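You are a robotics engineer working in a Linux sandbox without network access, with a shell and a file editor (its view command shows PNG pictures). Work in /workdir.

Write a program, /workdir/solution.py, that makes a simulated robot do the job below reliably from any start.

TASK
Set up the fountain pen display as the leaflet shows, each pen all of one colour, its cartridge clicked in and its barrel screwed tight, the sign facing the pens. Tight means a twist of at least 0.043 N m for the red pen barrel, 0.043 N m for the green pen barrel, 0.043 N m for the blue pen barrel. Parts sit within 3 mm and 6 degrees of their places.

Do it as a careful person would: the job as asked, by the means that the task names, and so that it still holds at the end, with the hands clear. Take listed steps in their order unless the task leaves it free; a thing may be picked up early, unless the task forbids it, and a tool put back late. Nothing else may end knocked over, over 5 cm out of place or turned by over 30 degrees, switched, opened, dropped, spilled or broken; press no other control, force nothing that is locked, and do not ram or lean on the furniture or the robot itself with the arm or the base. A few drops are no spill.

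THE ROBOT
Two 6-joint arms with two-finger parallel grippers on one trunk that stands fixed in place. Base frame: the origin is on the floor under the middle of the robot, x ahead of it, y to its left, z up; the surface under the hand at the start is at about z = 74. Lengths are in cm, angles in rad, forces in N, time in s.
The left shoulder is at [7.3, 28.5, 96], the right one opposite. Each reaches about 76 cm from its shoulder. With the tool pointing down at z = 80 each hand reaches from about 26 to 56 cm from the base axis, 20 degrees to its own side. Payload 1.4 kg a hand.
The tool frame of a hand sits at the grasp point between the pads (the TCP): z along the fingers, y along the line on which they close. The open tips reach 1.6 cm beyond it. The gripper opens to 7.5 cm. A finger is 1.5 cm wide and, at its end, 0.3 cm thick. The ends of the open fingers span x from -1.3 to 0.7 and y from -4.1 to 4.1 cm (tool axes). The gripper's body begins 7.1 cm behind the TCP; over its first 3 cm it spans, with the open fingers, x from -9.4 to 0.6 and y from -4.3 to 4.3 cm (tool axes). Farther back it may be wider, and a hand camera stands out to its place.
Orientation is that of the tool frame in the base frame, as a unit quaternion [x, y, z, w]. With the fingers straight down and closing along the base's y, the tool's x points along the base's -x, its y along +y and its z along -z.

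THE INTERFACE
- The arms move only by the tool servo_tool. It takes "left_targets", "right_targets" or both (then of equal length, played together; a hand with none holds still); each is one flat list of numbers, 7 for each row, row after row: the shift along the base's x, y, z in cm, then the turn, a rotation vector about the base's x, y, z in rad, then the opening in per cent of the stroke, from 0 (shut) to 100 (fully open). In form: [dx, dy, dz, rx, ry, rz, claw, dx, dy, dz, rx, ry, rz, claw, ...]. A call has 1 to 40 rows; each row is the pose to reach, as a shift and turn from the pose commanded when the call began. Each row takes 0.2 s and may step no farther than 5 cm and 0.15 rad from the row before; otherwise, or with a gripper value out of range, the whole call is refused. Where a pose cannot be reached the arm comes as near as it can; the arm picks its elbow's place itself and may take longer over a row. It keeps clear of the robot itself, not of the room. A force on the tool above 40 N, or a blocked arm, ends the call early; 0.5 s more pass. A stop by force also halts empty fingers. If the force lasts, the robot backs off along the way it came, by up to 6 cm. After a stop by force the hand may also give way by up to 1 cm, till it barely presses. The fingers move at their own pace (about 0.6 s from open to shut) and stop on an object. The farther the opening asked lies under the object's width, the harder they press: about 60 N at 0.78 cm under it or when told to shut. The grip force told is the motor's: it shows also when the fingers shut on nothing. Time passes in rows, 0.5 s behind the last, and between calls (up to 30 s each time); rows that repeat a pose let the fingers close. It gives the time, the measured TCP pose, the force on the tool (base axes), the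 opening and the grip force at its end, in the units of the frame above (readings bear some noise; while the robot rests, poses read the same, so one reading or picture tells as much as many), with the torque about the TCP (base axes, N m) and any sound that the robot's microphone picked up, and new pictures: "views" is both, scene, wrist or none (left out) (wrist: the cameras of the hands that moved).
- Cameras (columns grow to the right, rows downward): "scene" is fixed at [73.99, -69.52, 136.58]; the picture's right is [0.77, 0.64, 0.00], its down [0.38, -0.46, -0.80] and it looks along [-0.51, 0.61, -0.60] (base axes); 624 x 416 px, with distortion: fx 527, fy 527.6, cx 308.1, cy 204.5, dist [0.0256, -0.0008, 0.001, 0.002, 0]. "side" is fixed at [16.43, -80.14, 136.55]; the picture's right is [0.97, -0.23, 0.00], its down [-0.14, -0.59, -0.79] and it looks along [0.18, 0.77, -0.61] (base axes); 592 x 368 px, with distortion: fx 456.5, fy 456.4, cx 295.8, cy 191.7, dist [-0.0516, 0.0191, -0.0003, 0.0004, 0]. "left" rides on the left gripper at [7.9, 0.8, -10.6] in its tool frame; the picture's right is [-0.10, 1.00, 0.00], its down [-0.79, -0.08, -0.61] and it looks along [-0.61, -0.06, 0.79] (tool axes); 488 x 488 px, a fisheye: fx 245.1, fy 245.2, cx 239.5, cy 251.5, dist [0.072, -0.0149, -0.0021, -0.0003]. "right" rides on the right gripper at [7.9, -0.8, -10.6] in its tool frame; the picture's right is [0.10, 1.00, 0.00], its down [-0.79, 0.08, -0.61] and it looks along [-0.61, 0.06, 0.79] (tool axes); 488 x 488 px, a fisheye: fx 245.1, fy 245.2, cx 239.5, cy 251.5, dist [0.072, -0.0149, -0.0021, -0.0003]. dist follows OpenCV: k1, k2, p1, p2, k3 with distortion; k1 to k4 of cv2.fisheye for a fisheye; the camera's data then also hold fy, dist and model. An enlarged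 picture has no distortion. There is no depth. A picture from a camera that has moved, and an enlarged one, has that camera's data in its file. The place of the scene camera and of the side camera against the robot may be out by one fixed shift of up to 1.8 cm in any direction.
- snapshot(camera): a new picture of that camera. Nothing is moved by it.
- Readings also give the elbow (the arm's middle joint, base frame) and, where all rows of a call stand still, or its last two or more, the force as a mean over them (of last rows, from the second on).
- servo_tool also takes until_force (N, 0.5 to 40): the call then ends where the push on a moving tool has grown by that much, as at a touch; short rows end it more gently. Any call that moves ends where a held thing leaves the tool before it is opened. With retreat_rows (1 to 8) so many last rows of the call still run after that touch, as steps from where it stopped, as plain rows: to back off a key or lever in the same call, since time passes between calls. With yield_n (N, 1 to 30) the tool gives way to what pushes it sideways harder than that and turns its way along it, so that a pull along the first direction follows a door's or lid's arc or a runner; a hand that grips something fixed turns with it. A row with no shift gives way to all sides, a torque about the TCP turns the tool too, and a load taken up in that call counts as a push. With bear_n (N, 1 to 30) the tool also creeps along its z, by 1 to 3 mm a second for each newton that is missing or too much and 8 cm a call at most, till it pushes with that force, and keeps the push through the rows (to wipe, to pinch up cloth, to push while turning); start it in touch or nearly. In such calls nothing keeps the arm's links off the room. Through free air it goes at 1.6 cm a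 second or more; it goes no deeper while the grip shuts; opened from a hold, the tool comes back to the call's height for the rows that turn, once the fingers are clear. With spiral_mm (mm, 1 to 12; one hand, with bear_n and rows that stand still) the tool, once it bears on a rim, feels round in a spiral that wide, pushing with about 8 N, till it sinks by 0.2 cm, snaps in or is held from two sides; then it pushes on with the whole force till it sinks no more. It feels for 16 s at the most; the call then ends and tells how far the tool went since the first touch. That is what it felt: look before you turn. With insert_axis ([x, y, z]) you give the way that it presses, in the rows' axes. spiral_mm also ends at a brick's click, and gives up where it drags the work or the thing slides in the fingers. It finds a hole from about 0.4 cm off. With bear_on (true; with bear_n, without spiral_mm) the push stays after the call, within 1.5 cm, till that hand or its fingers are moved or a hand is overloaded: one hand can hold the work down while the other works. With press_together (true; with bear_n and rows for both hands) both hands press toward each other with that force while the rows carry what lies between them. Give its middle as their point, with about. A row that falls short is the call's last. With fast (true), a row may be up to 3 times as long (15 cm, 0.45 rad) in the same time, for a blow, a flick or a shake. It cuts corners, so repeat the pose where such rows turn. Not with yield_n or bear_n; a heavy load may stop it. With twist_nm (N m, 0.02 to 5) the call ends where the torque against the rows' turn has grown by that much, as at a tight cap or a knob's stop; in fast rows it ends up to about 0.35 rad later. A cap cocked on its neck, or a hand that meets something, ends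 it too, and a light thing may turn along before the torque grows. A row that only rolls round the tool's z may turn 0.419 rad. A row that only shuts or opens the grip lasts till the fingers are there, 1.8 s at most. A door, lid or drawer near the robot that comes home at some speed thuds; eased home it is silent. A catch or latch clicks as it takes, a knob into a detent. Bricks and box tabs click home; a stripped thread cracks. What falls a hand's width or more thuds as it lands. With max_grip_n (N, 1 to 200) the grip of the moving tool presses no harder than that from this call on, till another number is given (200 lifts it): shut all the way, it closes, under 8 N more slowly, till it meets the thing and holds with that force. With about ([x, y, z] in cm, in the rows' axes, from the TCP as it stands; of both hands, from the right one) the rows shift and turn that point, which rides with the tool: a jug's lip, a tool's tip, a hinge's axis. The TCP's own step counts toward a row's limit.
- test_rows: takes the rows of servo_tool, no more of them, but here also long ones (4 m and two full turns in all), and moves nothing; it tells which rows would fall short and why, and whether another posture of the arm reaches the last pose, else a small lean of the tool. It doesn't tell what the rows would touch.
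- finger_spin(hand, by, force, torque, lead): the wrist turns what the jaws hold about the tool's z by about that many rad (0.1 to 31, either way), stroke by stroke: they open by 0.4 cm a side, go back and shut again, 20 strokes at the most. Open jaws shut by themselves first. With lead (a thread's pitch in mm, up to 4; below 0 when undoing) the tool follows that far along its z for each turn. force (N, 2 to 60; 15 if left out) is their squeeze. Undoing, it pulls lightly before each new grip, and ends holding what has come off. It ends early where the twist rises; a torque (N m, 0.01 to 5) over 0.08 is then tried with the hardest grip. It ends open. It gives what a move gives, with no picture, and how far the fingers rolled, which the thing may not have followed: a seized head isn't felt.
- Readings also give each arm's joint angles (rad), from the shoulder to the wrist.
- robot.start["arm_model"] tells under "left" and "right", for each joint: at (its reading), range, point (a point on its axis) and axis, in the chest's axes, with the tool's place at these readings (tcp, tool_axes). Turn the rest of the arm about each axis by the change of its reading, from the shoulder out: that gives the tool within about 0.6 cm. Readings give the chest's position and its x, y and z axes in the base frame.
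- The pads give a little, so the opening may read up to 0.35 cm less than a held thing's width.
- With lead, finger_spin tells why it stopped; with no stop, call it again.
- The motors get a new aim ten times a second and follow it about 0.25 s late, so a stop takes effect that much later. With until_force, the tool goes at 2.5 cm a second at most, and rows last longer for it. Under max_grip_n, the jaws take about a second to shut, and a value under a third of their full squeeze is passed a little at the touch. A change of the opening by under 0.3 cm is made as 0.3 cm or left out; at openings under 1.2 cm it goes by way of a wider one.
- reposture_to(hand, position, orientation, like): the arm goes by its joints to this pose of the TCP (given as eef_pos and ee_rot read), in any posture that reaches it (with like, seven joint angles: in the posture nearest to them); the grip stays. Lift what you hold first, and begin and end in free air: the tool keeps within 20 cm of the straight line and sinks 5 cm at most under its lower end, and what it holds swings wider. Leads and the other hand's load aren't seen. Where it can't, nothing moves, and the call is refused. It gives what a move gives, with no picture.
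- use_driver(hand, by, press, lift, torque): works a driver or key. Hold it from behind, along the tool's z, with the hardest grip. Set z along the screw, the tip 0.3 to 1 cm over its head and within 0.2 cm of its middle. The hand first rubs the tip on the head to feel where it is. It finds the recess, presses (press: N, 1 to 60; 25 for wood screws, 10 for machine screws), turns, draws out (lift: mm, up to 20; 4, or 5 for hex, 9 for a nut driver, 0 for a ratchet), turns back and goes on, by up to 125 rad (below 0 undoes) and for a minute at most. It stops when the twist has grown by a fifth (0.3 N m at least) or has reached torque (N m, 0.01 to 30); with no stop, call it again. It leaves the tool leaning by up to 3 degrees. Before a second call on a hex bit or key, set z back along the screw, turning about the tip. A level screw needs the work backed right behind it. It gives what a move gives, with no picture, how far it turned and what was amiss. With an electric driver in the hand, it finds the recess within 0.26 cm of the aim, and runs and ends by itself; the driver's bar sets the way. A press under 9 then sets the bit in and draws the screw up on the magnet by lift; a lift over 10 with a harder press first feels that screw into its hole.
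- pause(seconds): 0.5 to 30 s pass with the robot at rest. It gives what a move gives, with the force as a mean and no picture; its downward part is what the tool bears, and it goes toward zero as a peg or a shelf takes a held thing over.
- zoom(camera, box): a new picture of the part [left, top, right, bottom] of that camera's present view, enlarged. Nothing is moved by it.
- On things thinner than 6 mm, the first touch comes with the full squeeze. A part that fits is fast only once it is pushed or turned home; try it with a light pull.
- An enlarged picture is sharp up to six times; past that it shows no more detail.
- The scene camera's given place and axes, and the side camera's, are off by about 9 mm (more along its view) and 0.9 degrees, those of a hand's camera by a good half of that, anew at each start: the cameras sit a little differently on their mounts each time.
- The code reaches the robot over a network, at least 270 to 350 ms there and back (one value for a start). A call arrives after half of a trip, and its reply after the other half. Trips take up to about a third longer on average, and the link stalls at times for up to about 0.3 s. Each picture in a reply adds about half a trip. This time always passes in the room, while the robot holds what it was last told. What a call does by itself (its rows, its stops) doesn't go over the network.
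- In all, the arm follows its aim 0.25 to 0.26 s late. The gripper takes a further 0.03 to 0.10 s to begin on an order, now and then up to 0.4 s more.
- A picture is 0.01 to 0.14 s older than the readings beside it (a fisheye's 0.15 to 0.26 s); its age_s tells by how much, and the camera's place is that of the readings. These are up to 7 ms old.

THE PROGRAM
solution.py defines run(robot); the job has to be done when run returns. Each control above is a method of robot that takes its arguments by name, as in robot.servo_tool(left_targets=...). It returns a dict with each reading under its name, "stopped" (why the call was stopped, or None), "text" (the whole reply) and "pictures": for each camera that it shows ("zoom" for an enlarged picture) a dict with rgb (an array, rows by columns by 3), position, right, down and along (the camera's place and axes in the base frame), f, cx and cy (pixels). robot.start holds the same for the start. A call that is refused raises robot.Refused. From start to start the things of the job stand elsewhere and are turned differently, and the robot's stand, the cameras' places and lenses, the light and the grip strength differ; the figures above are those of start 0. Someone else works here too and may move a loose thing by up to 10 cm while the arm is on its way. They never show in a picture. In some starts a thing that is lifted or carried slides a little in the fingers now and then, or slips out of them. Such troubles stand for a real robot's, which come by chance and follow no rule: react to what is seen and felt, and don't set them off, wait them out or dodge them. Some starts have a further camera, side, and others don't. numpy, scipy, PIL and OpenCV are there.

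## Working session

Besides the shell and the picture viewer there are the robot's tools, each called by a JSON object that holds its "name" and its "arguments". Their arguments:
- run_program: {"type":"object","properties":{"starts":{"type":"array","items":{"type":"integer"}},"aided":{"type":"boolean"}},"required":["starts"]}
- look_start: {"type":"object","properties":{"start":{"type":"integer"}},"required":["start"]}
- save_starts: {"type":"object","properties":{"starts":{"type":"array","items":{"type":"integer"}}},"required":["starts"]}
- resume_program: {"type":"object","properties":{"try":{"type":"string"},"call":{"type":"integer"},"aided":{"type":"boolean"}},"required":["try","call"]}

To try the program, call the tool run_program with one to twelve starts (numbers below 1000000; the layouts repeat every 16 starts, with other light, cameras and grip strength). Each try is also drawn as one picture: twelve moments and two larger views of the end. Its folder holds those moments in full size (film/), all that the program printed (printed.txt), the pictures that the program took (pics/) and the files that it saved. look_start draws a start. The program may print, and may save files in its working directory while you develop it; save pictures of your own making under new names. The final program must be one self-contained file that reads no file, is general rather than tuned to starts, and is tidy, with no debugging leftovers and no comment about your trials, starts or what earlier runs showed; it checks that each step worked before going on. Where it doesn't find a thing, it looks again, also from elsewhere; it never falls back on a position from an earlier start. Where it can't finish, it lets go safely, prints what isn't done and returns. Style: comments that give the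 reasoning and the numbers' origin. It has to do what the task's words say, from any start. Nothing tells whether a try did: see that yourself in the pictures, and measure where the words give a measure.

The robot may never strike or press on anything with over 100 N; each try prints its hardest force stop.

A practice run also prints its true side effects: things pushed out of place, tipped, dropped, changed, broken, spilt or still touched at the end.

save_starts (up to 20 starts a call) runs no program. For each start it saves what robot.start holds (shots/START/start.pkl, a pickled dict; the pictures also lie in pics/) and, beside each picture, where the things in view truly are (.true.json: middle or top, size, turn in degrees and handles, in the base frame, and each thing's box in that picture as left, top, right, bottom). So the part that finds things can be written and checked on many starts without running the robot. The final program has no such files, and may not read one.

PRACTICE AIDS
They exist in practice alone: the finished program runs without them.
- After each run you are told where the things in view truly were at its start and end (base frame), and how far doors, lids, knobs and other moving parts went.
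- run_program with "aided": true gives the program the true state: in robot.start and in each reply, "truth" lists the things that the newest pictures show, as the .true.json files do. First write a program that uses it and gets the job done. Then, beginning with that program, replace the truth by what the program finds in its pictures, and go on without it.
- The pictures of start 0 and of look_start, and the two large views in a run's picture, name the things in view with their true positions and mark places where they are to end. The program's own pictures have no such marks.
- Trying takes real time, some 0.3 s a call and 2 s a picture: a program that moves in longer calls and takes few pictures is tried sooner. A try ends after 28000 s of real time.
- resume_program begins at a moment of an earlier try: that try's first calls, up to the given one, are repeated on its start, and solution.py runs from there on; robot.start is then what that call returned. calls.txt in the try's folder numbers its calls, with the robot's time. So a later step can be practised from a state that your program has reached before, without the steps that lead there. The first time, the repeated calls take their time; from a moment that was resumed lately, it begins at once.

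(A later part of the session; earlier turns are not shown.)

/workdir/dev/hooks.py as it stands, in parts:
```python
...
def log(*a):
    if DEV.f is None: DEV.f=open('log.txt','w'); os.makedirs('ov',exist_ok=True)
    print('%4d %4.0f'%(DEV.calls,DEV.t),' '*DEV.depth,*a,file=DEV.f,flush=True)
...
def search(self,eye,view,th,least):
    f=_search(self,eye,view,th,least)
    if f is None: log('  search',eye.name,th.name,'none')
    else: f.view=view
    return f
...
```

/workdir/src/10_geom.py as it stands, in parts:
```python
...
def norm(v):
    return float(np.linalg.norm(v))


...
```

```bash
cd /workdir && cat src/38_hand.py | sed -n 1,155p
```

```text
# ----------------------------------------------------------------------------------------------
# The hand's shape, in the tool frame.
# ----------------------------------------------------------------------------------------------

STROKE = 7.5
DOWN = pose(np.diag([-1.0, 1, -1]))
FRONT, BACK, TIP = 0.62, -0.5, 1.6  # a finger's end: its x (the camera is at the front) and its z
PAD = np.array([0, 0, TIP - 0.5])   # where small things are held
FINGER_Z = [-5.5, -4.6, -3.3, -1.0, TIP]
FINGER_BACK = [-9.5, -9.5, -5.6, -2.9, BACK]
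FINGER_THICK = [2.45, 2.25, 1.72, 0.77, 0.29]


def finger_balls():
    """Balls (x, y, z, radius) that fill the +y finger of a shut hand."""
    balls, z = [], TIP - 0.15
    while z > -5.5:
        r = np.interp(z, FINGER_Z, FINGER_THICK) / 2
        back, front = np.interp(z, FINGER_Z, FINGER_BACK) + r, FRONT - r
        balls += [(x, r, z, r) for x in np.linspace(back, front, min(6, 2 + int((front - back) / (2.2 * r))))]
        z -= 1.9 * r
    return np.array(balls)


def fill(low, high, size):
    """Balls that cover a box, about `size` apart."""
    span = np.subtract(high, low)
    count = np.ceil(span / size).astype(int)
    cell = span / count
    return np.array([np.r_[low + cell * (np.array(k) + 0.5), 0.42 * norm(cell)] for k in np.ndindex(*count)])


FINGER = finger_balls()
# Rails, motor, camera and its stick. The radii include 0.4 cm for the doubt in the hand's lean.
BODY = np.vstack([fill((-9.5, -4.4, -9.0), (FRONT, 4.4, -5.5), 3.5), [(-4.4, 0, z, 3.2) for z in (-11, -14, -17)],
                  [(8.9, 0, -11.8, 2.3)], [(x, 0, -11.9, 1.0) for x in (-0.5, 1.5, 3.5, 5.5)]]) + (0, 0, 0, 0.4)
# Balls on the joint frames of the upper arm, the forearm and the wrist with its side motor.
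LIMBS = {1: [(0, 0, z, 4.6) for z in (6, 13, 20, 26.4)],
         2: [(-0.24 * z, 0, z, 4.2) for z in (5, 10, 15, 20, 24.5)],
         3: [(-4.0, 0, 3.5, 3.8), (-4.5, 0, 7.4, 3.8)]}


def hand_balls(gap):
    finger = FINGER + (0, gap / 2, 0, 0)
    return np.vstack([finger, finger * (1, -1, 1, 1), BODY])


def hand_hulls(gap):
    """Convex pieces of the hand, as corner lists: what it hides in a picture."""
    rings = [[(x, gap / 2 + y, z) for x in (np.interp(z, FINGER_Z, FINGER_BACK), FRONT)
              for y in (0, np.interp(z, FINGER_Z, FINGER_THICK))] for z in (-5.5, -4.6, -3.3, -2.1, -1, -0.1, 0.8, TIP)]
    fingers = [np.array(a + b) * (1, side, 1) for a, b in zip(rings, rings[1:]) for side in (-1, 1)]
    return fingers + [box_corners((-9.5, -4.4, -9), (FRONT, 4.4, -5.5)), box_corners((-7.3, -3, -20), (-1.5, 3, -9))]


def finger_edges(gap):
    """The fingers' outline as the hand's own camera sees it: they are darker than all else."""
    parts = []
    for side in (-1, 1):
        def at(x, y, z):
            return np.array([x, side * (gap / 2 + y), z])
        outer = [at(FRONT, 0.28, 1.44), at(FRONT, 0.72, -1.0), at(FRONT, 1.9, -3.98)]
        inner = [at(0.5, 0, 1.62), at(-0.45, 0, 1.62), at(-2.64, 0, -1.24)]
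        parts += [line_edge(a, b, side * EY, LIGHTER, 0.2) for a, b in zip(outer, outer[1:])]
        parts += [line_edge(a, b, -side * EY, LIGHTER, 0.25) for a, b in zip(inner, inner[1:])]
        parts.append(line_edge(at(FRONT, 0.08, TIP), at(FRONT, 0.25, TIP), EZ, LIGHTER, 0.05))
    return np.vstack(parts)


def aimed(heading, tilt):
    """Tool orientations with the fingers tilted from straight down toward a heading.

    The camera lies on the side away from the heading, so a positive tilt lowers it.
    """
    return spin(2, heading) @ spin(1, -np.asarray(tilt)) @ DOWN


def grid(*values):
    return [axis.ravel() for axis in np.meshgrid(*values, indexing="ij")]


def placed(R, points):
    T = R.copy()
    T[..., :3, 3] = points
    return T


def from_the_top(low, tilt):
    """A tool pose that pinches the z axis from above, with the fingertips down to height `low`.

    A tilted finger meets the axis near its lowest corner, so that much of its pad lies on it.
    """
    x = (FRONT + BACK) / 2 + 0.38 * np.clip(tilt / 25, -1, 1)
    dip = max((corner - x) * math.sin(tilt * DEG) for corner in (FRONT, BACK))
    return shift(z=low + dip) @ aimed(0, tilt * DEG) @ shift(-x, 0, -TIP)


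def from_the_side(z, tilt, past):
    """A tool pose that pinches the z axis at height z, with the fingertips `past` beyond it."""
    behind = (past - (FRONT - BACK) / 2 * abs(math.cos(tilt * DEG))) / abs(math.sin(tilt * DEG))
    return shift(z=z) @ aimed(0, tilt * DEG) @ shift(-(FRONT + BACK) / 2, 0, behind - TIP)


def lowest_tip(T, gap, down):
    """How far the fingertips of a hand at T reach in a direction."""
    return float((apply(T, box_corners((BACK, -gap / 2 - 0.3, TIP), (FRONT, gap / 2 + 0.3, TIP))) @ down).max())


class Grip:
    """A way to hold a thing: the tool's pose T in its frame. A makeshift one only serves to move
    the thing out into the open.

    The fingers may shut on it askew, from the pose `entry` with `span` between them, and turn it.
    """

    def __init__(self, T, width, cost, makeshift=False, kind=None, entry=None, span=None):
        self.T, self.width, self.cost, self.makeshift, self.kind = T, width, cost, makeshift, kind
        self.entry, self.span = T if entry is None else entry, span or width

    def askew(self, point, axis, angle, cost):
        """The same grip, begun with the hand turned about an axis through a point of the thing."""
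        entry = about(point, spin(axis, angle * DEG)) @ self.T
        span = self.width / math.cos(angle * DEG) + 1.4 * abs(math.tan(angle * DEG))
        return Grip(self.T, self.width, self.cost + cost, self.makeshift, self.kind, entry, span)


def all_round(grips, count, fold):
    """Grips from `count` headings round the z axis. Those that the thing's symmetry (`fold` times
    in a turn) makes alike are of one kind."""
    return [Grip(spin(2, 2 * math.pi * k / count) @ grip.T, grip.width, grip.cost,
                 kind=(grip, k % max(1, count // fold))) for grip in grips for k in range(count)]


def top_grips(low, width, cost=0.0):
    """A tilt of about 15 degrees keeps the hand under its wrist, where it is stiffest."""
    return [Grip(from_the_top(low, tilt), width, cost + ((tilt - 15) / 35) ** 2)
            for tilt in (-15, 0, 10, 20, 30, 38, 45, 52, 59)]


def table_grips(places, radius, width, makeshift=False):
    """Grips on a rod that lies with its x pointing down, with the fingertips on the table.

    To reach far or keep off a wall, the hand may lean along the rod and across it, and may come
    askew: the rod then swivels into line as the fingers shut.
    """
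    grips = []
    for (z, cost), way, lean, across in itertools.product(
            places, (-1, 1), (0, -12, 12, -25, 25, -35, 35, -45, 45, -55, 55), (0, -12, 12, -24, 24, -33, 33)):
        T = spin(2, (across + 90 - 90 * way) * DEG) @ from_the_side(z, way * (90 + lean), 0.6 * radius)
        grip = Grip(shift(x=radius - lowest_tip(T, width, EX)) @ T, width,
                    cost + (lean / 40) ** 2 + (across / 17) ** 2, makeshift)
        grips += [grip.askew((0, 0, z), 0, angle, (angle / 24) ** 2) for angle in (0, -15, 15, -28, 28, -40, 40)]
    return grips
```

```bash
cd /workdir && dev/L 028_start22 | sed -n 108,150p; echo; grep -n "TROUBLE\|> pick\|> hand_over\|> lay_down\|CHECKPOINT" runs/028_start27/log.txt runs/028_start29/log.txt runs/028_start30/log.txt runs/028_start23/log.txt | cut -c1-170 | sed 's/  */ /g'
```

```text
 59 113 > persist blue nib unit
 59 113 > install blue nib unit
 59 113 > fetch blue nib unit
 59 113 > pick left blue nib unit grip(tilt -90 w 1.26 span 1.26 c 0.5) 2.16
 59 113 > reach_for left blue nib unit grip(tilt -90 w 1.26 span 1.26 c 0.5) 2.16
 60 123 left 22 rows at [53.9 20.1 81.6] miss mm [-1.7 0.4 1.1] q [1 -8 10 -1 4 -8]
 61 123 left MISSES nib holder 0.78/38
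 61 123 left roll -10.9
 61 123 left sees blue nib unit 0.65/91 su 1.7 d [6.6 -3.4 -1.4] r [0.1 -0.4 -0.3]
 61 123 > close_in left [0 0 1.6] 0.15
 62 127 left 9 rows at [54.7 20.1 79.3] miss mm [0.9 -3 13.4] q [-8 -15 -25 40 -8 -1]
 63 127 left sees nib holder 0.80/48 su 0.9 d [1 0.7 0] r [0.1 -0.1 -0.1]
 63 127 left roll -1.6
 63 127 left sees blue nib unit 0.84/133 su 2.2 d [2 0.2 0.9] r [-0.1 -0.8 -0.9]
 64 130 left 6 rows at [54.4 20.3 79.2] miss mm [-2.7 -0.7 12.2] q [-6 -23 -6 36 -9 -5]
 65 130 left sees nib holder 0.84/50 su 1.2 d [-0.1 -0.1 0.2] r [-0 -0.1 -0]
 65 130 left roll -0.1
 65 130 left sees blue nib unit 0.81/133 su 1.4 d [0 -0.1 0.2] r [0 -0.1 -0.3]
 66 133 left 7 rows at [54.4 20.3 79.2] miss mm [-2.5 -0.8 12] q [-6 -23 -5 33 -9 -3]
 67 133 left sees nib holder 0.85/51 su 1.6 d [-0.2 -0.3 0.3] r [-0 -0 -0]
 67 133 left roll 0.5
 67 133 left sees blue nib unit 0.83/133 su 1.2 d [0 -0.1 0.2] r [0 -0 -0.2]
 68 136 left 6 rows at [54.4 20.2 79.2] miss mm [-2.3 -1 12] q [-5 -20 -11 38 -7 -5]
 69 136 left sees nib holder 0.84/48 su 1.9 d [-0.2 -0.3 0.3] r [-0 -0 -0]
 69 136 left roll 0.5
 69 136 left sees blue nib unit 0.83/133 su 1.4 d [0.1 -0 0.2] r [-0 0 -0.2]
 70 139 left 10 rows at [54.4 20.2 79] miss mm [-1.8 -1.2 35.3] q [-9 -64 -21 87 -18 -7]
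 70 139 > shut_on left blue nib unit grip(tilt -90 w 1.26 span 1.26 c 0.5)
 71 141 left grip (0, 45) -> gap 0.00 force 14.2
 71 141 TROUBLE the left hand shut to 0.00 cm on the blue nib unit
 71 141 > recover blue nib unit 1
 71 141 > free_hands blue nib unit
 71 141 > back_off left
 73 144 left grip (1.2,) -> gap 1.16 force 0.1
 74 147 left 11 rows at [55.3 20.8 80.6] miss mm [3 5.3 -35] q [19 57 31 -80 23 9]
 74 147 > follow_stand
 75 147 scene sees stand 1.00/318 su 0.4 d [-0 -0 0] r [-0 0 -0]
 75 147 > sees blue nib unit
 75 147 > go_and_see left [54.61 21.29 74.88]
 76 150 left 5 rows at [55 21.2 79.7] miss mm [9.3 4.6 -21.5] q [18 49 -4 -57 17 19]
 77 150 left sees nib holder 0.98/100 su 1.3 d [-0.3 1 -0.1] r [0.1 0 -0]
 77 150 left sees blue nib unit 0.91/129 su 2.2 d [-0.2 -0.2 -0.1] r [0.1 0 -0.1]
 77 150 > install blue nib unit

runs/028_start27/log.txt:99: 43 77 CHECKPOINT 0 43
runs/028_start27/log.txt:103: 43 77 > pick right red nib unit grip(tilt -65 w 1.26 span 1.26 c 4.2) 2.76
runs/028_start27/log.txt:121: 53 106 TROUBLE the right hand shut to 0.00 cm on the red nib unit
runs/028_start27/log.txt:137: 60 125 > pick left red nib unit grip(tilt -55 w 1.26 span 2.82 c 4.0) 4.32
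runs/028_start27/log.txt:157: 72 147 > hand_over left red nib unit
runs/028_start27/log.txt:264: 117 218 CHECKPOINT 1 117
runs/028_start27/log.txt:268: 117 218 > pick left green nib unit grip(tilt -78 w 1.26 span 1.26 c 2.1) 2.76
runs/028_start27/log.txt:281: 128 248 > hand_over left green nib unit
runs/028_start27/log.txt:386: 176 328 CHECKPOINT 2 176
runs/028_start27/log.txt:390: 176 328 > pick left blue nib unit grip(tilt -90 w 1.26 span 1.26 c 0.0) 2.76
runs/028_start27/log.txt:407: 185 354 > hand_over left blue nib unit
runs/028_start27/log.txt:531: 246 460 CHECKPOINT 3 246
runs/028_start29/log.txt:95: 43 80 CHECKPOINT 0 43
runs/028_start29/log.txt:99: 43 80 > pick left blue nib unit grip(tilt 90 w 1.11 span 1.11 c 0.0) 2.61
runs/028_start29/log.txt:118: 53 104 > lay_down left
runs/028_start29/log.txt:130: 61 127 > pick left blue nib unit grip(tilt -90 w 1.26 span 1.26 c 0.0) 2.76
runs/028_start29/log.txt:145: 69 144 > hand_over left blue nib unit
runs/028_start29/log.txt:280: 130 246 CHECKPOINT 1 130
runs/028_start29/log.txt:284: 130 246 > pick left green nib unit grip(tilt -65 w 1.26 span 1.26 c 0.9) 2.76
runs/028_start29/log.txt:300: 139 271 > hand_over left green nib unit
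runs/028_start29/log.txt:433: 202 371 CHECKPOINT 2 202
runs/028_start29/log.txt:437: 202 371 > pick left red nib unit grip(tilt 90 w 1.11 span 1.11 c 0.0) 2.61
runs/028_start29/log.txt:454: 211 397 > lay_down left
runs/028_start29/log.txt:466: 220 422 > pick left red nib unit grip(tilt -90 w 1.26 span 1.26 c 0.0) 2.76
runs/028_start29/log.txt:481: 228 439 > hand_over left red nib unit
runs/028_start29/log.txt:519: 246 479 TROUBLE the right hand shut to 1.42 cm on the red nib unit
runs/028_start29/log.txt:531: 252 489 > hand_over left red nib unit
runs/028_start29/log.txt:652: 314 602 CHECKPOINT 3 314
runs/028_start30/log.txt:109: 54 101 CHECKPOINT 0 54
runs/028_start30/log.txt:113: 54 101 > pick left blue nib unit grip(tilt 115 w 1.11 span 2.62 c 3.7) 4.12
runs/028_start30/log.txt:121: 60 120 TROUBLE the left hand shut to 0.00 cm on the blue nib unit
runs/028_start30/log.txt:139: 70 138 TROUBLE no hand can get at the blue nib unit
runs/028_start30/log.txt:141: 70 138 CHECKPOINT 0 70
runs/028_start30/log.txt:145: 70 138 > pick left green nib unit grip(tilt -55 w 1.26 span 1.68 c 1.7) 3.18
runs/028_start30/log.txt:153: 74 147 TROUBLE the green nib unit is not where it was
runs/028_start30/log.txt:170: 82 162 > pick left green nib unit grip(tilt -65 w 1.26 span 1.68 c 1.3) 3.18
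runs/028_start30/log.txt:187: 90 180 > hand_over left green nib unit
runs/028_start30/log.txt:197: 98 202 TROUBLE the right arm did not get there: no room
runs/028_start30/log.txt:202: 100 205 TROUBLE the right arm did not get there: no room
runs/028_start30/log.txt:207: 102 207 TROUBLE the right arm did not get there: no room
runs/028_start30/log.txt:212: 104 210 TROUBLE the right arm did not get there: no room
runs/028_start30/log.txt:223: 111 218 > hand_over left green nib unit
runs/028_start30/log.txt:389: 183 333 CHECKPOINT 1 183
runs/028_start30/log.txt:393: 183 333 > pick left red nib unit grip(tilt -78 w 1.26 span 1.26 c 0.1) 2.76
runs/028_start30/log.txt:409: 192 357 > hand_over left red nib unit
runs/028_start30/log.txt:538: 251 450 CHECKPOINT 2 251
runs/028_start30/log.txt:542: 251 450 > pick left blue nib unit grip(tilt -90 w 0.70 span 1.10 c 3.9) 2.60
runs/028_start30/log.txt:552: 260 473 > lay_down left
runs/028_start30/log.txt:564: 269 496 > pick left blue nib unit grip(tilt -90 w 1.26 span 1.26 c 0.0) 2.76
runs/028_start30/log.txt:579: 277 516 > hand_over left blue nib unit
runs/028_start30/log.txt:685: 330 603 CHECKPOINT 3 330
runs/028_start23/log.txt:111: 45 78 CHECKPOINT 0 45
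runs/028_start23/log.txt:115: 45 78 > pick left red nib unit grip(tilt 102 w 1.26 span 1.26 c 0.1) 2.76
runs/028_start23/log.txt:123: 49 89 TROUBLE the red nib unit is not where it was
runs/028_start23/log.txt:140: 57 103 > pick left red nib unit grip(tilt 102 w 1.26 span 1.26 c 0.1) 2.76
runs/028_start23/log.txt:155: 65 120 > hand_over left red nib unit
runs/028_start23/log.txt:253: 121 207 CHECKPOINT 1 121
runs/028_start23/log.txt:257: 121 207 > pick right green nib unit grip(tilt -90 w 1.26 span 1.26 c 0.0) 2.76
runs/028_start23/log.txt:277: 133 234 > hand_over right green nib unit
runs/028_start23/log.txt:444: 202 344 CHECKPOINT 2 202
runs/028_start23/log.txt:448: 202 344 > pick left blue nib unit grip(tilt 90 w 1.11 span 1.11 c 0.5) 2.61
runs/028_start23/log.txt:465: 210 365 > lay_down left
runs/028_start23/log.txt:476: 218 386 > pick left blue nib unit grip(tilt -90 w 1.26 span 1.26 c 0.0) 2.76
runs/028_start23/log.txt:500: 232 414 > hand_over left blue nib unit
runs/028_start23/log.txt:632: 284 491 CHECKPOINT 3 284
```

```bash
cd /workdir && cat src/40_things.py
```

```text
# ----------------------------------------------------------------------------------------------
# The things. Their sizes are measured off enlarged pictures. Each has its z up when it stands
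# as it should, the boxes that it fills, its outline, and the patches by which it is searched for.
# ----------------------------------------------------------------------------------------------

TABLE = 74.0
COLOURS = ("red", "green", "blue")
HERE = np.eye(4)


class Thing:
    plane = 0.0      # height over the table at which its patches show
    patches = []     # (shade, weight, (x from, x to, y from, y to)) in a view from above
    grain = 0.5      # cm for a pixel of that view
    yaws = np.arange(0, 180, 7.5) * DEG  # how the patches may be turned there
    turns = (0, math.pi)                 # and the thing against them
    reach = 1.8      # cm by which its outline may then be off
    marks = []       # (point, shades): where it must show one of these
    reversed = spin(2, math.pi)          # how it may be taken for itself, turned round
    sure = 0.7       # the share of its outline that must fit when it is searched for

    def __init__(self, name):
        self.name, self.node, self.parent, self.known = name, None, None, False

    def pose(self):
        return self.node.value if self.parent is None else self.parent.pose() @ self.node.value

    def nodes(self):
        return [self.node] + ([] if self.parent is None else self.parent.nodes())

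    def block(self):
        """The thing on the table that it stands in, or itself."""
        return self.parent.block() if isinstance(self.parent, Thing) else self

    def placed_boxes(self):
        T = self.pose()
        return [(T @ local, low, high) for local, low, high in self.boxes]

    def corners(self):
        return np.vstack([apply(T, box_corners(low, high)) for T, low, high in self.placed_boxes()])

    def middle(self):
        return self.corners().mean(axis=0)

    def outline(self, eye):
        return self.edges

    def resting(self, x, y, yaw):
        """Its pose on the table, when its patches lie at this place."""
        return upright(x, y, TABLE - self.boxes[0][1][2], yaw)

    def settled(self, T):
        """The pose on the table that is nearest to T."""
        return self.resting(T[0, 3], T[1, 3], yaw_of(T))

    def doubt(self, T, shift_cm, yaw):
        """The covariance of its pose while it rests on the table."""
        return variances(shift_cm, shift_cm, 0.02, 0.0015, 0.0015, yaw)

    def play(self, size):
        """The covariance of a shift by about `size` cm, such as it can make where it is."""
        if self.parent is None:
            return self.doubt(self.pose(), size, size / 8) - self.doubt(self.pose(), 0, 0)
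        spread = variances(*[size] * 3, *[size / 6] * 3)
        if not isinstance(self.parent, Thing):  # between two pads it swivels more easily still
            spread += carried(shift(*-PAD) @ self.node.value, variances(0, 0, 0, 0, size / 3, 0))
        return spread


def spot(shade, half_x, half_y, rim):
    """Patches for a rectangle of one shade, with other shades around it."""
    ratio = half_x * half_y / ((half_x + rim) * (half_y + rim) - half_x * half_y)
    return [(shade, 1 + 0.6 * ratio, (-half_x, half_x, -half_y, half_y)),
            (shade, -0.6 * (1 + ratio), (-half_x - rim, half_x + rim, -half_y - rim, half_y + rim))]


class Stand(Thing):
    """Its frame lies in the middle of its top; the pens stand toward -y."""

    SOCKETS = {"red": (-9.2, -2.0), "green": (-3.4, -2.0), "blue": (2.4, -2.0)}
    SLOT, RECESS = (-3.4, 3.6), (8.85, -1.2)
    boxes = [(HERE, (-12.5, -5, -4), (12.5, 5, 0))]
    plane, patches = 2.5, spot("wood", 12.5, 5, 2.5)
    edges = np.vstack(
        [polygon_edge(rectangle(0, 0, 0, 12.5, 5), ANY, 0.6, 0.6),
         polygon_edge(rectangle(*SLOT, 0, 7.05, 0.23), LIGHTER, 0.6),
         polygon_edge(rectangle(*RECESS, 0, 2.05, 2.05), ANY, 0.4, 0.6)]
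        + [polygon_edge(hexagon(x, y, 0, 1.3), LIGHTER, 0.18) for x, y in SOCKETS.values()]
        + [circle_edge((x, y - 2, 0.01), 0.5, unit(to_wood), 12, 0.5) for (x, y), to_wood
           in zip(SOCKETS.values(), [(-0.3, 0.6, 0.1), (0.9, 0.1, 0.1), (0.75, 0.45, -0.5)])])


class NibHolder(Thing):
    """The block that the sign starts in, leaning back in its slot."""

    SIGN = shift(0, 3.5, -1.0) @ spin(0, -3 * DEG)
    boxes = [(HERE, (-8.5, -6, -3.8), (8.5, 6, 0))]
    plane, patches = 3.0, spot("white", 8.5, 6, 2.5)
    marks = [((x, y, 0), ("white",)) for x in (-7, -2.6, 2.6, 7) for y in (-4.5, 0)]
    edges = np.vstack([circle_edge((x, -3, 0), 0.75, LIGHTER, 20, 1.5) for x in (-5.2, 0, 5.2)])

    def outline(self, eye):
        return np.vstack([self.edges, box_edges(eye, *self.boxes[0][1:], 0.5, 0.3)])


class BarrelHolder(Thing):
    """A plate with holes for the cartridges (toward -y) and pegs for the barrels."""

    PLACES = (-5.2, 0.0, 5.2)
    boxes = [(HERE, (-8.5, -6, -2.0), (8.5, 6, 0))]
    plane, patches = 1.8, spot("white", 8.5, 6, 2.5)
    marks = [((x, 3, z), COLOURS) for x in PLACES for z in (0.7, 1.8, 3)]

    def outline(self, eye):
        plate = box_edges(eye, *self.boxes[0][1:], 0.4, 0.3)
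        if self.known:
            return plate
        # While it is searched for, its barrels tell it from the other block.
        return np.vstack([plate] + [flanks(eye - (x, 3, 0), (0.3, 0.77), (5.5, 0.77), ANY, 0.4, 0.6)
                                    + np.r_[x, 3, np.zeros(11)] for x in self.PLACES])


class Leaflet(Thing):
    """A board on an easel, only ever in the way. Its frame lies in its lower edge."""

    BOARD = spin(0, -28 * DEG)
    boxes = [(BOARD, (-21, 0, 0), (21, 0.6, 29.7)), (HERE, (-21, 0, 0), (21, 19.3, 0.5))]
    patches = [("table", 1.0, (-20, 20, -1.6, 0)), ("table", -1.0, (-20, 20, 0, 2.4))]
    yaws, turns, sure = np.arange(-135, -44, 3) * DEG, (0,), 0.4
    edges = polygon_edge(apply(BOARD, [(-21, 0, 0.2), (21, 0, 0.2), (21, 0, 29.7), (-21, 0, 29.7)]), ANY, 1.0)

    def resting(self, x, y, yaw):
        return upright(x, y, TABLE, yaw)


class Part(Thing):
    """A thing that has to be set in a place: `seat`, in the frame of the thing `base`.

    It is free above its seat from the height `clear` on, and a close fit below `entry`.
    """

    fold = 1        # how many times in a turn about its z it looks the same
    squeeze = 25    # N
    flats = (None, 0, 0)  # the width across its flat sides, the first one's direction, their spacing
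    handle = 0.0    # a hand that is to set it in place must hold it above this height
    rest = 0.0      # how far it is raised from its resting pose when it has to be put down
    close_fit = 0.0  # the height on it at which the close fit begins
    leans = inset = None  # for a part that goes in corner first: how it leans, how far in the corner lands
    base = seat = None
    turned = 0

    def seats(self):
        return self.base.pose() @ self.seat @ spin(2, 2 * math.pi * np.arange(self.fold) / self.fold)

    def place(self):
        """The one of its like seats that it is meant for."""
        return self.seats()[self.turned]

    def turn_for(self, seat):
        self.turned = self.turned if seat is None else seat
        return seat is not None

    def tool_over(self, height):
        """The pose of the hand that holds it, when it is this high over its place."""
        return shift(z=height) @ self.place() @ inv(self.node.value)

    def offset(self):
        """How far the start of its close fit is from where it should end up."""
        return apply(self.pose(), self.close_fit * EZ) - apply(self.place(), self.close_fit * EZ)

    def lies(self):
        return False

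    def grip_frame(self):
        """The pose that its grips are counted from."""
        return self.pose()

    def pick_grips(self):
        return self.grips

    def held_by_end(self):
        """Whether a hand holds it from above, as it must to set it in place."""
        T = self.node.value
        return T[2, 2] < 0.1 and abs(T[1, 2]) < 0.3 and apply(inv(T), PAD)[2] > self.handle

    def face(self, direction, width):
        """The way across it, near this direction of its frame, in which the pads come to lie."""
        angle = math.atan2(direction[1], direction[0])
        if width == self.flats[0]:
            angle -= wrap(angle - self.flats[1], self.flats[2])
        return np.array([math.cos(angle), math.sin(angle), 0])


class Rod(Part):
    """A slim part of one colour, with its frame at its lower end."""

    grain, yaws, reach = 0.25, np.arange(0, 180, 15) * DEG, 0.5
    fold = 24

    def __init__(self, colour):
        super().__init__(f"{colour} {self.kind}")
        self.colour, self.leaving = colour, LEAVING[colour]
        self.patches = spot(colour, (self.dyed[1] - self.dyed[0]) / 2, 0.85 * self.radius, 0.7)
        self.plane, self.reversed = 1.3 * self.radius, about(np.mean(self.dyed) * EZ, spin(0, math.pi))
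        self.marks = [((0, 0, z), (colour,)) for z in np.interp([0.15, 0.3, 0.45, 0.6], [0, 1], self.dyed)]

    def resting(self, x, y, yaw):
        return upright(x, y, TABLE + self.radius, yaw) @ spin(1, math.pi / 2) @ shift(z=-np.mean(self.dyed))

    def settled(self, T):
        middle = apply(T, np.mean(self.dyed) * EZ)
        return pose(swing(T[:3, 2], unit(T[:3, 2] * (1, 1, 0))) @ T[:3, :3],
                    (middle[0], middle[1], TABLE + self.radius)) @ shift(z=-np.mean(self.dyed))

    def doubt(self, T, shift_cm, yaw):
        level = carried(pose(T[:3, :3]), variances(shift_cm, shift_cm, 0.06, 0.015, 0.015, yaw))
        return level + variances(0, 0, 0, 0, 0, 0.3)

    def lies(self):
        return self.parent is None and lean_of(self.pose()) > 1

    def grip_frame(self):
        """Lying, it is gripped from above however it has rolled."""
        T = self.pose()
        return T @ spin(2, math.atan2(-T[2, 1], -T[2, 0])) if self.lies() else T

    def pick_grips(self):
        return self.lying_grips if self.lies() else self.grips


def post(radius, low, high):
    return HERE, (-radius, -radius, low), (radius, radius, high)


class Nib(Rod):
    """From its point up: nib and feed, the coloured hexagon, a steel collar, the threaded spigot."""

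    kind, radius, length, dyed = "nib unit", 0.73, 5.8, (1.86, 4.6)
    FLATS, RIM, COLLAR, SPIGOT = 1.26, 0.775, 4.9, 0.555
    boxes = [post(0.35, 0, 1.86), post(0.64, 1.86, 4.6), post(RIM, 4.6, COLLAR), post(SPIGOT, COLLAR, length)]
    fold, squeeze = 6, 45
    clear, entry, close_fit, handle = 3.1, 1.24, 1.86, 4.5
    grips = all_round(top_grips(COLLAR + 0.12, 2 * SPIGOT), 24, fold)
    # Close by a wall there may be room for the fingers only at the spigot, or at the feed.
    lying_grips = (table_grips([(2.7, 0), (3.5, 0.6)], radius, FLATS) + table_grips([(1.1, 1.5)], radius, 0.7, True)
                   + table_grips([(5.55, 0), (5.8, 0.4)], radius, 2 * SPIGOT, True))

    def outline(self, eye):
        low, high = self.dyed
        ridges = hexagon(0, 0, 0, self.FLATS)
        facing = (ridges + np.roll(ridges, -1, axis=0)) / 2
        shown = facing @ eye > (self.FLATS / 2) ** 2
        above = eye[2] > self.length + 0.3 * math.hypot(eye[0], eye[1])
        parts = [flanks(eye, (self.COLLAR, self.SPIGOT), (self.length, self.SPIGOT), ANY, 0.15, 0.7),
                 flanks(eye, (high, self.RIM), (self.COLLAR, self.RIM), ANY, 0.1, 0.5),
                 near_arc(eye, self.COLLAR, self.RIM, None if above else EZ, ANY, 0.4, 4.0 if above else 2.1),
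                 near_arc(eye, self.length, self.SPIGOT, None if above else EZ, ANY, 0.5, 6.2 if above else 2.1),
                 near_arc(eye, high, self.RIM if eye[2] > high else 0.66, EZ, self.leaving)]
        for k, (ridge, after) in enumerate(zip(ridges, np.roll(ridges, -1, axis=0))):
            if shown[k] != shown[k - 1]:
                parts.append(line_edge(ridge + (low + 0.2) * EZ, ridge + (high - 0.3) * EZ, ridge, self.leaving, 0.13))
            # The hexagon ends in a short chamfer. Seen from the point, its colour ends at the far side.
            if shown[k] == (eye[2] > low - 0.1 * norm(eye)):
                parts.append(line_edge(0.9 * ridge + low * EZ, 0.9 * after + low * EZ, -EZ, self.leaving, 0.15))
        if above:
            parts.append(circle_edge((0, 0, self.length), 0.37, LIGHTER, 16))
        return np.vstack(parts)

    def roll_in(self, view, T, hidden):
        """By how much it is turned about its axis against T, in the camera's frame, or None.

        The outline hardly tells, but the hexagon's faces differ in shade.
        """
        eye = inv(T)[:3, 3]
        degrees = round(math.atan2(eye[1], eye[0]) / DEG) + np.arange(-52, 53)
        z, angle = np.meshgrid(np.linspace(self.dyed[0] + 0.2, self.dyed[1] - 0.3, 16), degrees * DEG)
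        points = np.stack([self.radius * np.cos(angle), self.radius * np.sin(angle), z], -1)
        uv = view.pixels(apply(T, points))
        seen = view.shows(uv) & ~hidden(points.reshape(-1, 3), eye).reshape(z.shape)
        level, score = np.log(view.sample(uv, 1.0) + 14), np.zeros(60)
        for k in range(3, len(degrees) - 3):
            both = seen[k - 3] & seen[k + 3]
            if both.sum() >= 4:
                step = np.median((level[k + 3] - level[k - 3])[both], axis=0)
                score[degrees[k] % 60] += math.tanh(norm(step) / 0.4)
        best = int(score.argmax())
        score = np.roll(score, 30 - best)
        if score[30] < 0.06 + 1.6 * np.delete(score, np.arange(22, 39)).max():
            return None
        peak = np.maximum(score[24:37] - score[30] / 2, 0)
        return (best - 30 + np.average(np.arange(-6, 7), weights=peak)) * DEG


class Tube(Rod):
    """A round part: coloured, with a pale band."""

    def seats(self):
        """The nib unit rocks in its socket, but rights itself under what is set on it."""
        T = self.base.pose()
        return about(apply(T, Nib.length * EZ), pose(swing(T[:3, 2], EZ))) @ super().seats()

    def outline(self, eye):
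        r, (below, above) = self.radius, self.band
        parts = [flanks(eye, low, high, self.leaving, self.length / 28) for low, high in self.sides]
        parts += [near_arc(eye, below, r, EZ, self.leaving), near_arc(eye, above, r, -EZ, self.leaving)]
        for way, (z, radius) in ((-1, self.sides[0][0]), (1, self.sides[-1][1])):
            facing = way * (eye[2] - z) > 0
            parts.append(near_arc(-eye if facing else eye, z, radius, way * EZ, self.leaving, 0.7))
        return np.vstack(parts)


class Cartridge(Tube):
    kind, radius, length, dyed, band = "cartridge", 0.35, 3.8, (0, 3.8), (3.02, 3.35)
    sides = [((0.0, 0.23), (0.22, radius)), ((0.22, radius), (3.02, radius)), ((3.35, radius), (3.8, 0.3))]
    boxes = [post(radius, 0, length)]
    in_holder = (-3, -1)
    clear = entry = 0.9
    seat = shift(z=Nib.length - entry)
    grips = all_round(top_grips(2.1, 2 * radius), 24, 24)
    lying_grips = table_grips([(0.7, 0)], radius, 2 * radius)


class Barrel(Tube):
    kind, radius, length, dyed, band = "barrel", 0.775, 8.4, (0, 8.4), (5.8, 6.13)
    sides = [((0.0, radius), (5.8, radius)), ((6.13, radius), (7.85, 0.63)), ((7.85, 0.63), (8.4, 0.39))]
    boxes = [post(radius, 0, length)]
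    in_holder, squeeze, rest = (3, 0), 40, 90 * DEG  # laid flat, it would roll away
    THREAD = 0.3  # it comes to rest this far over the collar, and is drawn down in three turns
    seat, entry = shift(z=Nib.COLLAR + THREAD), Nib.length - Nib.COLLAR - THREAD
    clear = entry + Cartridge.length - Cartridge.entry
    turning_grips = top_grips(4.4, 2 * radius)
    grips = all_round(turning_grips, 24, 24)
    lying_grips = table_grips([(2.4, 0), (1.2, 0.5)], radius, 2 * radius)


class Sign(Part):
    """Its frame lies in its lower edge; the print faces -y."""

    LOW, HIGH = (-7, -0.2, 0), (7, 0.2, 7.5)
    boxes = [(HERE, LOW, HIGH)]
    flats = (0.4, math.pi / 2, math.pi)
    clear = entry = 1.2
    seat = shift(*Stand.SLOT, -entry)
    squeeze, leans, inset = 50, np.array([8, 3, 0.8]) * DEG, np.array([0.4, 0.22])
    grips = all_round([Grip(shift(x=x) @ grip.T, 0.4, grip.cost + (x / 6) ** 2)
                       for x in (-5.5, -3, 0, 3, 5.5) for grip in top_grips(5.3, 0.4)]
                      + [Grip(shift(x=-5.4) @ from_the_top(5, tilt), 0.4, 3) for tilt in (68, 78, 90, -30)], 2, 1)

    def pick_grips(self):
        """Out of easy reach it is pinched askew, and comes into line as it leaves the slot."""
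        return self.grips + [grip.askew(apply(grip.T, (0, 0, 0.9)), 0, angle, 1 + (angle / 14) ** 2)
                             for grip in self.grips for angle in (-10, 10, -17, 17, -24, 24)]

    def outline(self, eye):
        return box_edges(eye, self.LOW, self.HIGH, 0.35)


class Bottle(Part):
    """Its frame lies in the middle of its base."""

    SHOULDER, CAP, TOP, ROUND = 4.0, 1.3, 5.6, 0.3
    LABEL = [(-1.38, -2, 1.57), (1.38, -2, 1.57), (1.38, -2, 3.33), (-1.38, -2, 3.33)]
    boxes = [post(2, 0, SHOULDER), post(CAP, SHOULDER, TOP)]
    plane, grain, reach = 2.5, 0.4, 0.9
    yaws, turns = (0,), np.arange(0, 90, 22.5) * DEG
    patches = [("table", -1.0, (-2, 2, -2, 2)), ("table", 0.9, (-5.5, 5.5, -5.5, 5.5)), ("dark", 0.5, (-2, 2, -2, 2))]
    marks = [(corner, ("dark", "white", "blue")) for corner in rectangle(0, 0, SHOULDER, 1.3, 1.3)]
    fold, flats, sure = 4, (4.0, 0, math.pi / 2), 0.6
    clear = entry = 1.2
    seat = shift(*Stand.RECESS, -entry)
    leans, inset = np.array([6, 6, 0]) * DEG, np.array([0.35, 0.35])
    grips = all_round(top_grips(1.8, 4.0), 4, fold) + all_round(top_grips(SHOULDER + 0.25, 2 * CAP, 0.7), 24, fold)

    def outline(self, eye):
        labels = [polygon_edge(apply(turned, self.LABEL), -LIGHTER, 0.25)
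                  for turned in spin(2, np.arange(4) * math.pi / 2) if unit(eye - 2.5 * EZ) @ turned[:3, 1] < -0.35]
        inner = 2 - self.ROUND
        body = skyline(eye, (-inner, -inner, self.ROUND), (inner, inner, self.SHOULDER - self.ROUND), self.ROUND, LIGHTER, 0.3)
        body = body[~Boxes(self.boxes[1:]).hide(body[:, :3], eye, -0.05)]
        cap = np.vstack([circle_edge((0, 0, self.TOP - 0.05), self.CAP, ANY, 20),
                         flanks(eye, (self.SHOULDER + 0.1, self.CAP), (self.TOP - 0.1, self.CAP), ANY, 0.25)])
        # Against the dark glass the dark cap hardly shows.
        behind = cap[:, :3] + 20 * unit(cap[:, :3] - eye)
        cap[Boxes(self.boxes[:1]).hide(behind, eye, 0.0), 12] = 0.2
        return np.vstack(labels + [body, cap])
```

```bash
cd /workdir && python - <<'E'
import re,glob,numpy as np
rows=[]
for f in sorted(glob.glob('runs/02[5678]_*/log.txt')):
    ctx=''
    prev=''
    for l in open(f):
        m=re.search(r'> (\w+)',l)
        if m: ctx=m.group(1)
        m=re.search(r'(\w+) (\d+) rows at \[(.*?)\] miss mm \[(.*?)\]',l)
        if m:
            v=np.array(m.group(4).split(),float)
            rows.append((f.split('/')[1],l.split()[0],ctx,int(m.group(2)),v))
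import collections
by=collections.defaultdict(list)
for r in rows: by[r[2]].append(np.linalg.norm(r[4]))
for k,v in by.items():
    v=np.array(v); print(k,len(v),np.percentile(v,[50,90,99,100]).round(1))
for r in rows:
    if r[2] in('close_in','reach_for','hand_over','lay_down','go_and_see') and np.linalg.norm(r[4])>9: print(r)
E
dev/L 028_start27 | sed -n 88,108p
```

```text
 7 [2.3 7.2 9.3 9.5]
find 84 [2.  3.6 5.1 5.3]
go_and_see 523 [ 2.7  4.7 11.6 23.9]
reach_for 190 [ 3.3  6.2 10.7 17. ]
close_in 870 [ 1.8  5.1 11.3 35.4]
gap 860 [ 1.8  6.3 12.8 35.5]
hand_over 74 [ 2.9  5.5  8.9 10. ]
check_hold 40 [ 2.1  4.2  8.5 10.6]
set_in 145 [2.9 5.4 7.8 8.9]
sight 589 [ 2.   4.9  8.6 24.7]
push_home 289 [ 1.5  5.2  9.4 36.6]
rise 125 [ 7.3 11.  13.6 13.9]
seen_anyhow 29 [1.6 3.1 6.7 7.4]
back_off 51 [ 2.9  7.6 13.1 15.5]
lay_down 29 [ 2.7  6.5 12.3 14.3]
install 2 [2.3 2.5 2.5 2.5]
sunk 52 [2.8 8.9 9.6 9.8]
follow_stand 6 [3.2 4.1 4.6 4.6]
('026_start0', '444', 'close_in', 25, array([ 1.2, -0.5,  9.1]))
('026_start10', '58', 'hand_over', 28, array([3.9, 0.1, 9.2]))
('026_start10', '90', 'close_in', 6, array([-3.3, -0. , -8.4]))
('026_start10', '685', 'reach_for', 32, array([-2.8,  0.3, -9.3]))
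('026_start10', '822', 'reach_for', 27, array([-2.1, -3.6,  9.9]))
('026_start10', '856', 'close_in', 8, array([ 2.8, -1. , 10.8]))
('026_start10', '1164', 'go_and_see', 40, array([ -5.8,   2.2, -18.1]))
('026_start10', '1199', 'go_and_see', 40, array([ -5. ,  -1.2, -14.5]))
('026_start4', '442', 'reach_for', 18, array([2.6, 0.5, 8.9]))
('026_start5', '545', 'lay_down', 12, array([ 0.7,  6.1, 12.9]))
('026_start8', '1217', 'reach_for', 14, array([ 2.7, -0.3,  8.6]))
('026_start8', '1271', 'reach_for', 34, array([-7. , -7.2, -3.6]))
('026_start9', '563', 'close_in', 8, array([6.3, 4.5, 8. ]))
('027_start26', '268', 'go_and_see', 23, array([-1.1,  7.2, -9.7]))
('027_start26', '273', 'go_and_see', 24, array([-10.8,  -5.7,   4.6]))
('027_start26', '279', 'go_and_see', 20, array([-4.7,  8.3,  1.9]))
('027_start26', '283', 'go_and_see', 19, array([-1.6,  1.7, 12.6]))
('027_start26', '287', 'go_and_see', 19, array([-2.7,  6.9, -5.2]))
('028_start18', '113', 'close_in', 7, array([1.4, 2. , 9. ]))
('028_start22', '62', 'close_in', 9, array([ 0.9, -3. , 13.4]))
('028_start22', '64', 'close_in', 6, array([-2.7, -0.7, 12.2]))
('028_start22', '66', 'close_in', 7, array([-2.5, -0.8, 12. ]))
('028_start22', '68', 'close_in', 6, array([-2.3, -1. , 12. ]))
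('028_start22', '70', 'close_in', 10, array([-1.8, -1.2, 35.3]))
('028_start22', '76', 'go_and_see', 5, array([  9.3,   4.6, -21.5]))
('028_start22', '78', 'reach_for', 4, array([  1.6,   0.2, -16.9]))
('028_start22', '80', 'close_in', 7, array([ 2.9, -3.1, 10.6]))
('028_start22', '82', 'close_in', 6, array([-0. , -0.9, 10.3]))
('028_start22', '84', 'close_in', 6, array([ -2.4,   3.9, -12.8]))
('028_start27', '52', 'close_in', 8, array([ 6.2,  4.2, 18.4]))
('028_start30', '59', 'close_in', 7, array([ 2.3, -0.8, 12.7]))
('028_start30', '257', 'close_in', 8, array([ 1.1,  0.9, 10.3]))
 43 77 > reach_for right red nib unit grip(tilt -65 w 1.26 span 1.26 c 4.2) 2.76
 44 91 right 30 rows at [62.3 3.8 82.5] miss mm [-1 -2.7 4.4] q [-5 -27 39 -16 -10 -4]
 45 91 right roll -0.2
 45 91 right sees red nib unit 0.97/133 su 2.8 d [8.2 4.2 2.7] r [1.3 -0.5 0.1]
 45 91 > close_in right [0 0 1.6] 0.25
 46 94 right 8 rows at [62.8 4.4 78.4] miss mm [-0.9 1.4 -1.4] q [4 8 -13 9 4 1]
 47 94 right roll 0.4
 47 94 right sees red nib unit 0.99/132 su 2.5 d [3.3 1.8 -0.8] r [-0.1 -0.3 -0.3]
 48 97 right 8 rows at [62.6 4.2 78] miss mm [-3.3 -1.7 -6] q [0 6 1 12 -1 2]
 49 97 right roll 0.1
 49 97 right sees red nib unit 0.95/133 su 1.9 d [1.5 0.7 0.6] r [-0 -0.1 -0.1]
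 50 101 right 8 rows at [63.1 4.5 78.3] miss mm [1 1.2 -2.2] q [3 11 -11 -3 8 5]
 51 101 right roll 0.2
 51 101 right sees red nib unit 0.99/133 su 1.5 d [-0.5 -0.3 -0.6] r [-0 -0.1 0]
 52 104 right 8 rows at [63.6 4.8 77.5] miss mm [6.2 4.2 18.4] q [1 -23 -5 -8 3 4]
 52 104 > shut_on right red nib unit grip(tilt -65 w 1.26 span 1.26 c 4.2)
 53 106 right grip (0, 45) -> gap 0.00 force 20.6
 53 106 TROUBLE the right hand shut to 0.00 cm on the red nib unit
 53 106 > recover red nib unit 1
 53 106 > free_hands red nib unit
 53 106 > back_off right
```

```bash
cd /workdir && dev/L 028_start30 | sed -n 95,205p
```

```text
 54 101 > install blue nib unit
 54 101 > fetch blue nib unit
 54 101 > pick left blue nib unit grip(tilt 115 w 1.11 span 2.62 c 3.7) 4.12
 54 101 > reach_for left blue nib unit grip(tilt 115 w 1.11 span 2.62 c 3.7) 4.12
 55 110 left 22 rows at [64.4 23.8 82] miss mm [-0.6 1.4 3.8] q [2 -17 19 -6 1 1]
 56 110 > close_in left [0 0 1.6] 0.25
 57 114 left 8 rows at [64.6 23.6 78.3] miss mm [1.8 -0.8 1.9] q [-1 -1 -2 -4 -1 -1]
 59 116 left 7 rows at [64.7 23.6 76.7] miss mm [2.3 -0.8 12.7] q [-1 -16 -17 24 -1 1]
 59 116 > shut_on left blue nib unit grip(tilt 115 w 1.11 span 2.62 c 3.7)
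 60 120 left grip (0, 15) -> gap 0.00 force 4.7
 60 120 TROUBLE the left hand shut to 0.00 cm on the blue nib unit
 60 120 > recover blue nib unit 1
 60 120 > free_hands blue nib unit
 60 120 > back_off left
 62 123 left grip (1.2,) -> gap 1.20 force 0.0
 63 126 left 10 rows at [65 23.8 80.2] miss mm [-2.5 1.2 -12.1] q [1 21 0 -3 0 4]
 63 126 > follow_stand
 64 126 scene sees stand 1.00/25 su 0.5 d [-1.1 1.1 -1.5] r [-0 0 -0.1]
 64 126 > sees blue nib unit
 64 126 > go_and_see left [64.22 25.46 74.71]
 65 130 left 16 rows at [62.9 26 86.5] miss mm [1 0.5 3.4] q [0 -8 3 -5 -4 -2]
 66 130 left sees nib holder 1.00/44 su 2.0 d [0.9 3.3 2.9] r [0.3 0 -0.1]
 66 130 left MISSES blue nib unit 0.16/91
 66 130 > find [blue nib unit]
 67 138 left 23 rows at [23.3 50.1 99.4] miss mm [3.2 0.9 3.8] q [-6 4 -21 9 2 2]
 70 138 side sees blue nib unit 0.85/91 su 1.0 d [0 0 0] r [-0 -0.2 0]
 70 138 > install blue nib unit
 70 138 > fetch blue nib unit
 70 138 TROUBLE no hand can get at the blue nib unit
 70 138 > free_hands
 70 138 CHECKPOINT 0 70
 70 138 > persist green nib unit
 70 138 > install green nib unit
 70 138 > fetch green nib unit
 70 138 > pick left green nib unit grip(tilt -55 w 1.26 span 1.68 c 1.7) 3.18
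 70 138 > reach_for left green nib unit grip(tilt -55 w 1.26 span 1.68 c 1.7) 3.18
 71 147 left 19 rows at [60.9 31.7 82.1] miss mm [-2.2 1.3 3.7] q [2 -11 4 11 -5 -2]
 72 147 left sees nib holder 0.99/32 su 1.5 d [-2.3 0.3 -0.3] r [-0.1 -0.2 -0.2]
 72 147 left MISSES green nib unit 0.17/129
 73 147 scene sees nib holder 0.91/53 su 1.4 d [-0 0.7 -0.2] r [0 -0.1 0]
 74 147 side sees nib holder 0.84/52 su 1.3 d [0 0 -0.1] r [-0 -0 0]
 74 147 side MISSES green nib unit 0.20/85
 74 147 TROUBLE the green nib unit is not where it was
 74 147 > recover green nib unit 1
 74 147 > free_hands green nib unit
 74 147 > back_off left
 76 153 left 10 rows at [61 31.8 86] miss mm [-1.6 -0.6 -10.1] q [-1 7 24 -20 0 2]
 76 153 > follow_stand
 77 153 scene sees stand 1.00/79 su 0.7 d [0.1 0.1 0] r [0 0 0]
 77 153 > sees green nib unit
 77 153 > go_and_see left [61.15 31.52 74.74]
 78 156 left 6 rows at [57.6 34.4 84.5] miss mm [3 0.9 0.7] q [2 12 -24 10 3 -1]
 79 156 left sees nib holder 0.99/50 su 1.6 d [-0.5 2.1 0.3] r [0.2 -0.1 -0.1]
 79 156 left MISSES green nib unit 0.22/133
 79 156 > find [green nib unit]
 80 162 left 17 rows at [23.1 49.9 99.2] miss mm [0.9 -1.3 2.4] q [-3 -13 3 -3 5 2]
 82 162 scene sees green nib unit 0.88/133 su 1.5 d [0 0 0] r [0 -0.7 -0]
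 82 162 > install green nib unit
 82 162 > fetch green nib unit
 82 162 > pick left green nib unit grip(tilt -65 w 1.26 span 1.68 c 1.3) 3.18
 82 162 > reach_for left green nib unit grip(tilt -65 w 1.26 span 1.68 c 1.3) 3.18
 83 169 left 19 rows at [61.4 31.8 81.7] miss mm [-0.7 1.2 1.4] q [1 -2 -4 8 -6 0]
 84 169 left sees nib holder 0.92/39 su 0.9 d [-0.9 -0.2 -0.3] r [-0.1 -0.1 -0]
 84 169 left roll -0.2
 84 169 left sees green nib unit 0.87/133 su 2.1 d [0.1 -0.5 -0.6] r [0.4 -1.2 0.3]
 84 169 > close_in left [0 0 1.6] 0.25
 85 172 left 8 rows at [61.7 31.8 78.2] miss mm [2 1.5 1.3] q [3 -3 3 -10 2 1]
 86 172 left sees nib holder 1.00/34 su 1.8 d [-0.2 1.3 0] r [0.1 0.1 -0]
 86 172 left roll 0.5
 86 172 left sees green nib unit 0.93/133 su 1.2 d [0 -0.1 0.1] r [0.1 -0.3 0]
 87 175 left 7 rows at [61.7 31.8 76.1] miss mm [2 0.9 5.1] q [1 -7 -5 4 0 7]
 87 175 > shut_on left green nib unit grip(tilt -65 w 1.26 span 1.68 c 1.3)
 88 177 left grip (0, 45) -> gap 1.16 force 42.1
 89 180 left 9 rows at [61.3 31.7 79.4] miss mm [-4.8 -0.9 -9.8] q [-2 15 5 5 -2 5]
 90 180 left sees nib holder 0.99/33 su 0.7 d [-0.2 0.5 -0] r [0.1 0 -0]
 90 180 left sees green nib unit 0.72/106 su 1.9 d [-0 -0 -1.9] r [-0.5 3.2 0.4]
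 90 180 > hand_over left green nib unit
 91 187 left 25 rows at [44.1 10 82.5] miss mm [1.4 -0 5.2] q [1 -12 -3 7 4 0]
 92 187 left sees green nib unit 0.75/104 su 0.8 d [-0 0.3 -0.3] r [-0 0.4 0.8]
 95 199 right 32 rows at [36.5 5.4 85.3] miss mm [-1.1 -0.5 2.5] q [3 -11 5 3 4 7]
 96 199 left sees green nib unit 0.79/103 su 0.6 d [0 0.1 -0.1] r [-0 0.1 1.3]
 97 199 right sees nib holder 0.99/44 su 2.4 d [-9.1 1.9 0.1] r [-0.5 1.1 -0.2]
 97 199 right roll -24.4
 97 199 right sees green nib unit 0.88/121 su 1.2 d [2.6 -5.3 2.8] r [-1.2 0.4 0.1]
 97 199 > close_in right [-1.19 -1.05 0.2] 0.15
 98 202 !! servo_tool None right hand out of reach, approached as far as the arm can: row 5 (row 5: the arm would meet the robot's body; short by 0.7 cm and 0.105 rad)
 98 202 TROUBLE the right arm did not get there: no room
 98 202 > recover green nib unit 2
 98 202 > free_hands None
 98 202 > back_off right
 100 205 !! servo_tool None right hand out of reach, approached as far as the arm can: row 1 (row 1: the arm would meet the robot's body; short by 0.9 cm and 0.017 rad)
 100 205 TROUBLE the right arm did not get there: no room
 100 205 > recover green nib unit 3
 100 205 > free_hands green nib unit
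 100 205 > back_off right
 102 207 !! servo_tool None right hand out of reach, approached as far as the arm can: row 2 (row 2: the arm would meet the robot's body; short by 0.4 cm and 0.0 rad)
 102 207 TROUBLE the right arm did not get there: no room
 102 207 > recover green nib unit 4
 102 207 > free_hands green nib unit
 102 207 > back_off right
 104 210 !! servo_tool None right hand out of reach, approached as far as the arm can: row 3 (row 3: the arm would meet the robot's body; short by 0.6 cm and 0.0 rad)
 104 210 TROUBLE the right arm did not get there: no room
 104 210 > recover green nib unit 5
 104 210 > free_hands green nib unit
 104 210 > back_off right
 106 214 right 11 rows at [33.4 1.9 85.3] miss mm [-0.7 0.7 5] q [4 -12 4 -7 4 6]
 106 214 > back_off left
 108 218 left 10 rows at [44.2 9.8 87] miss mm [-0.1 -0.9 -3.1] q [-2 12 -8 8 -1 0]
 108 218 > follow_stand
 111 218 side sees stand 1.00/318 su 2.4 d [-1.1 -0.7 0.4] r [-0 -0 0]
 111 218 > install green nib unit
```

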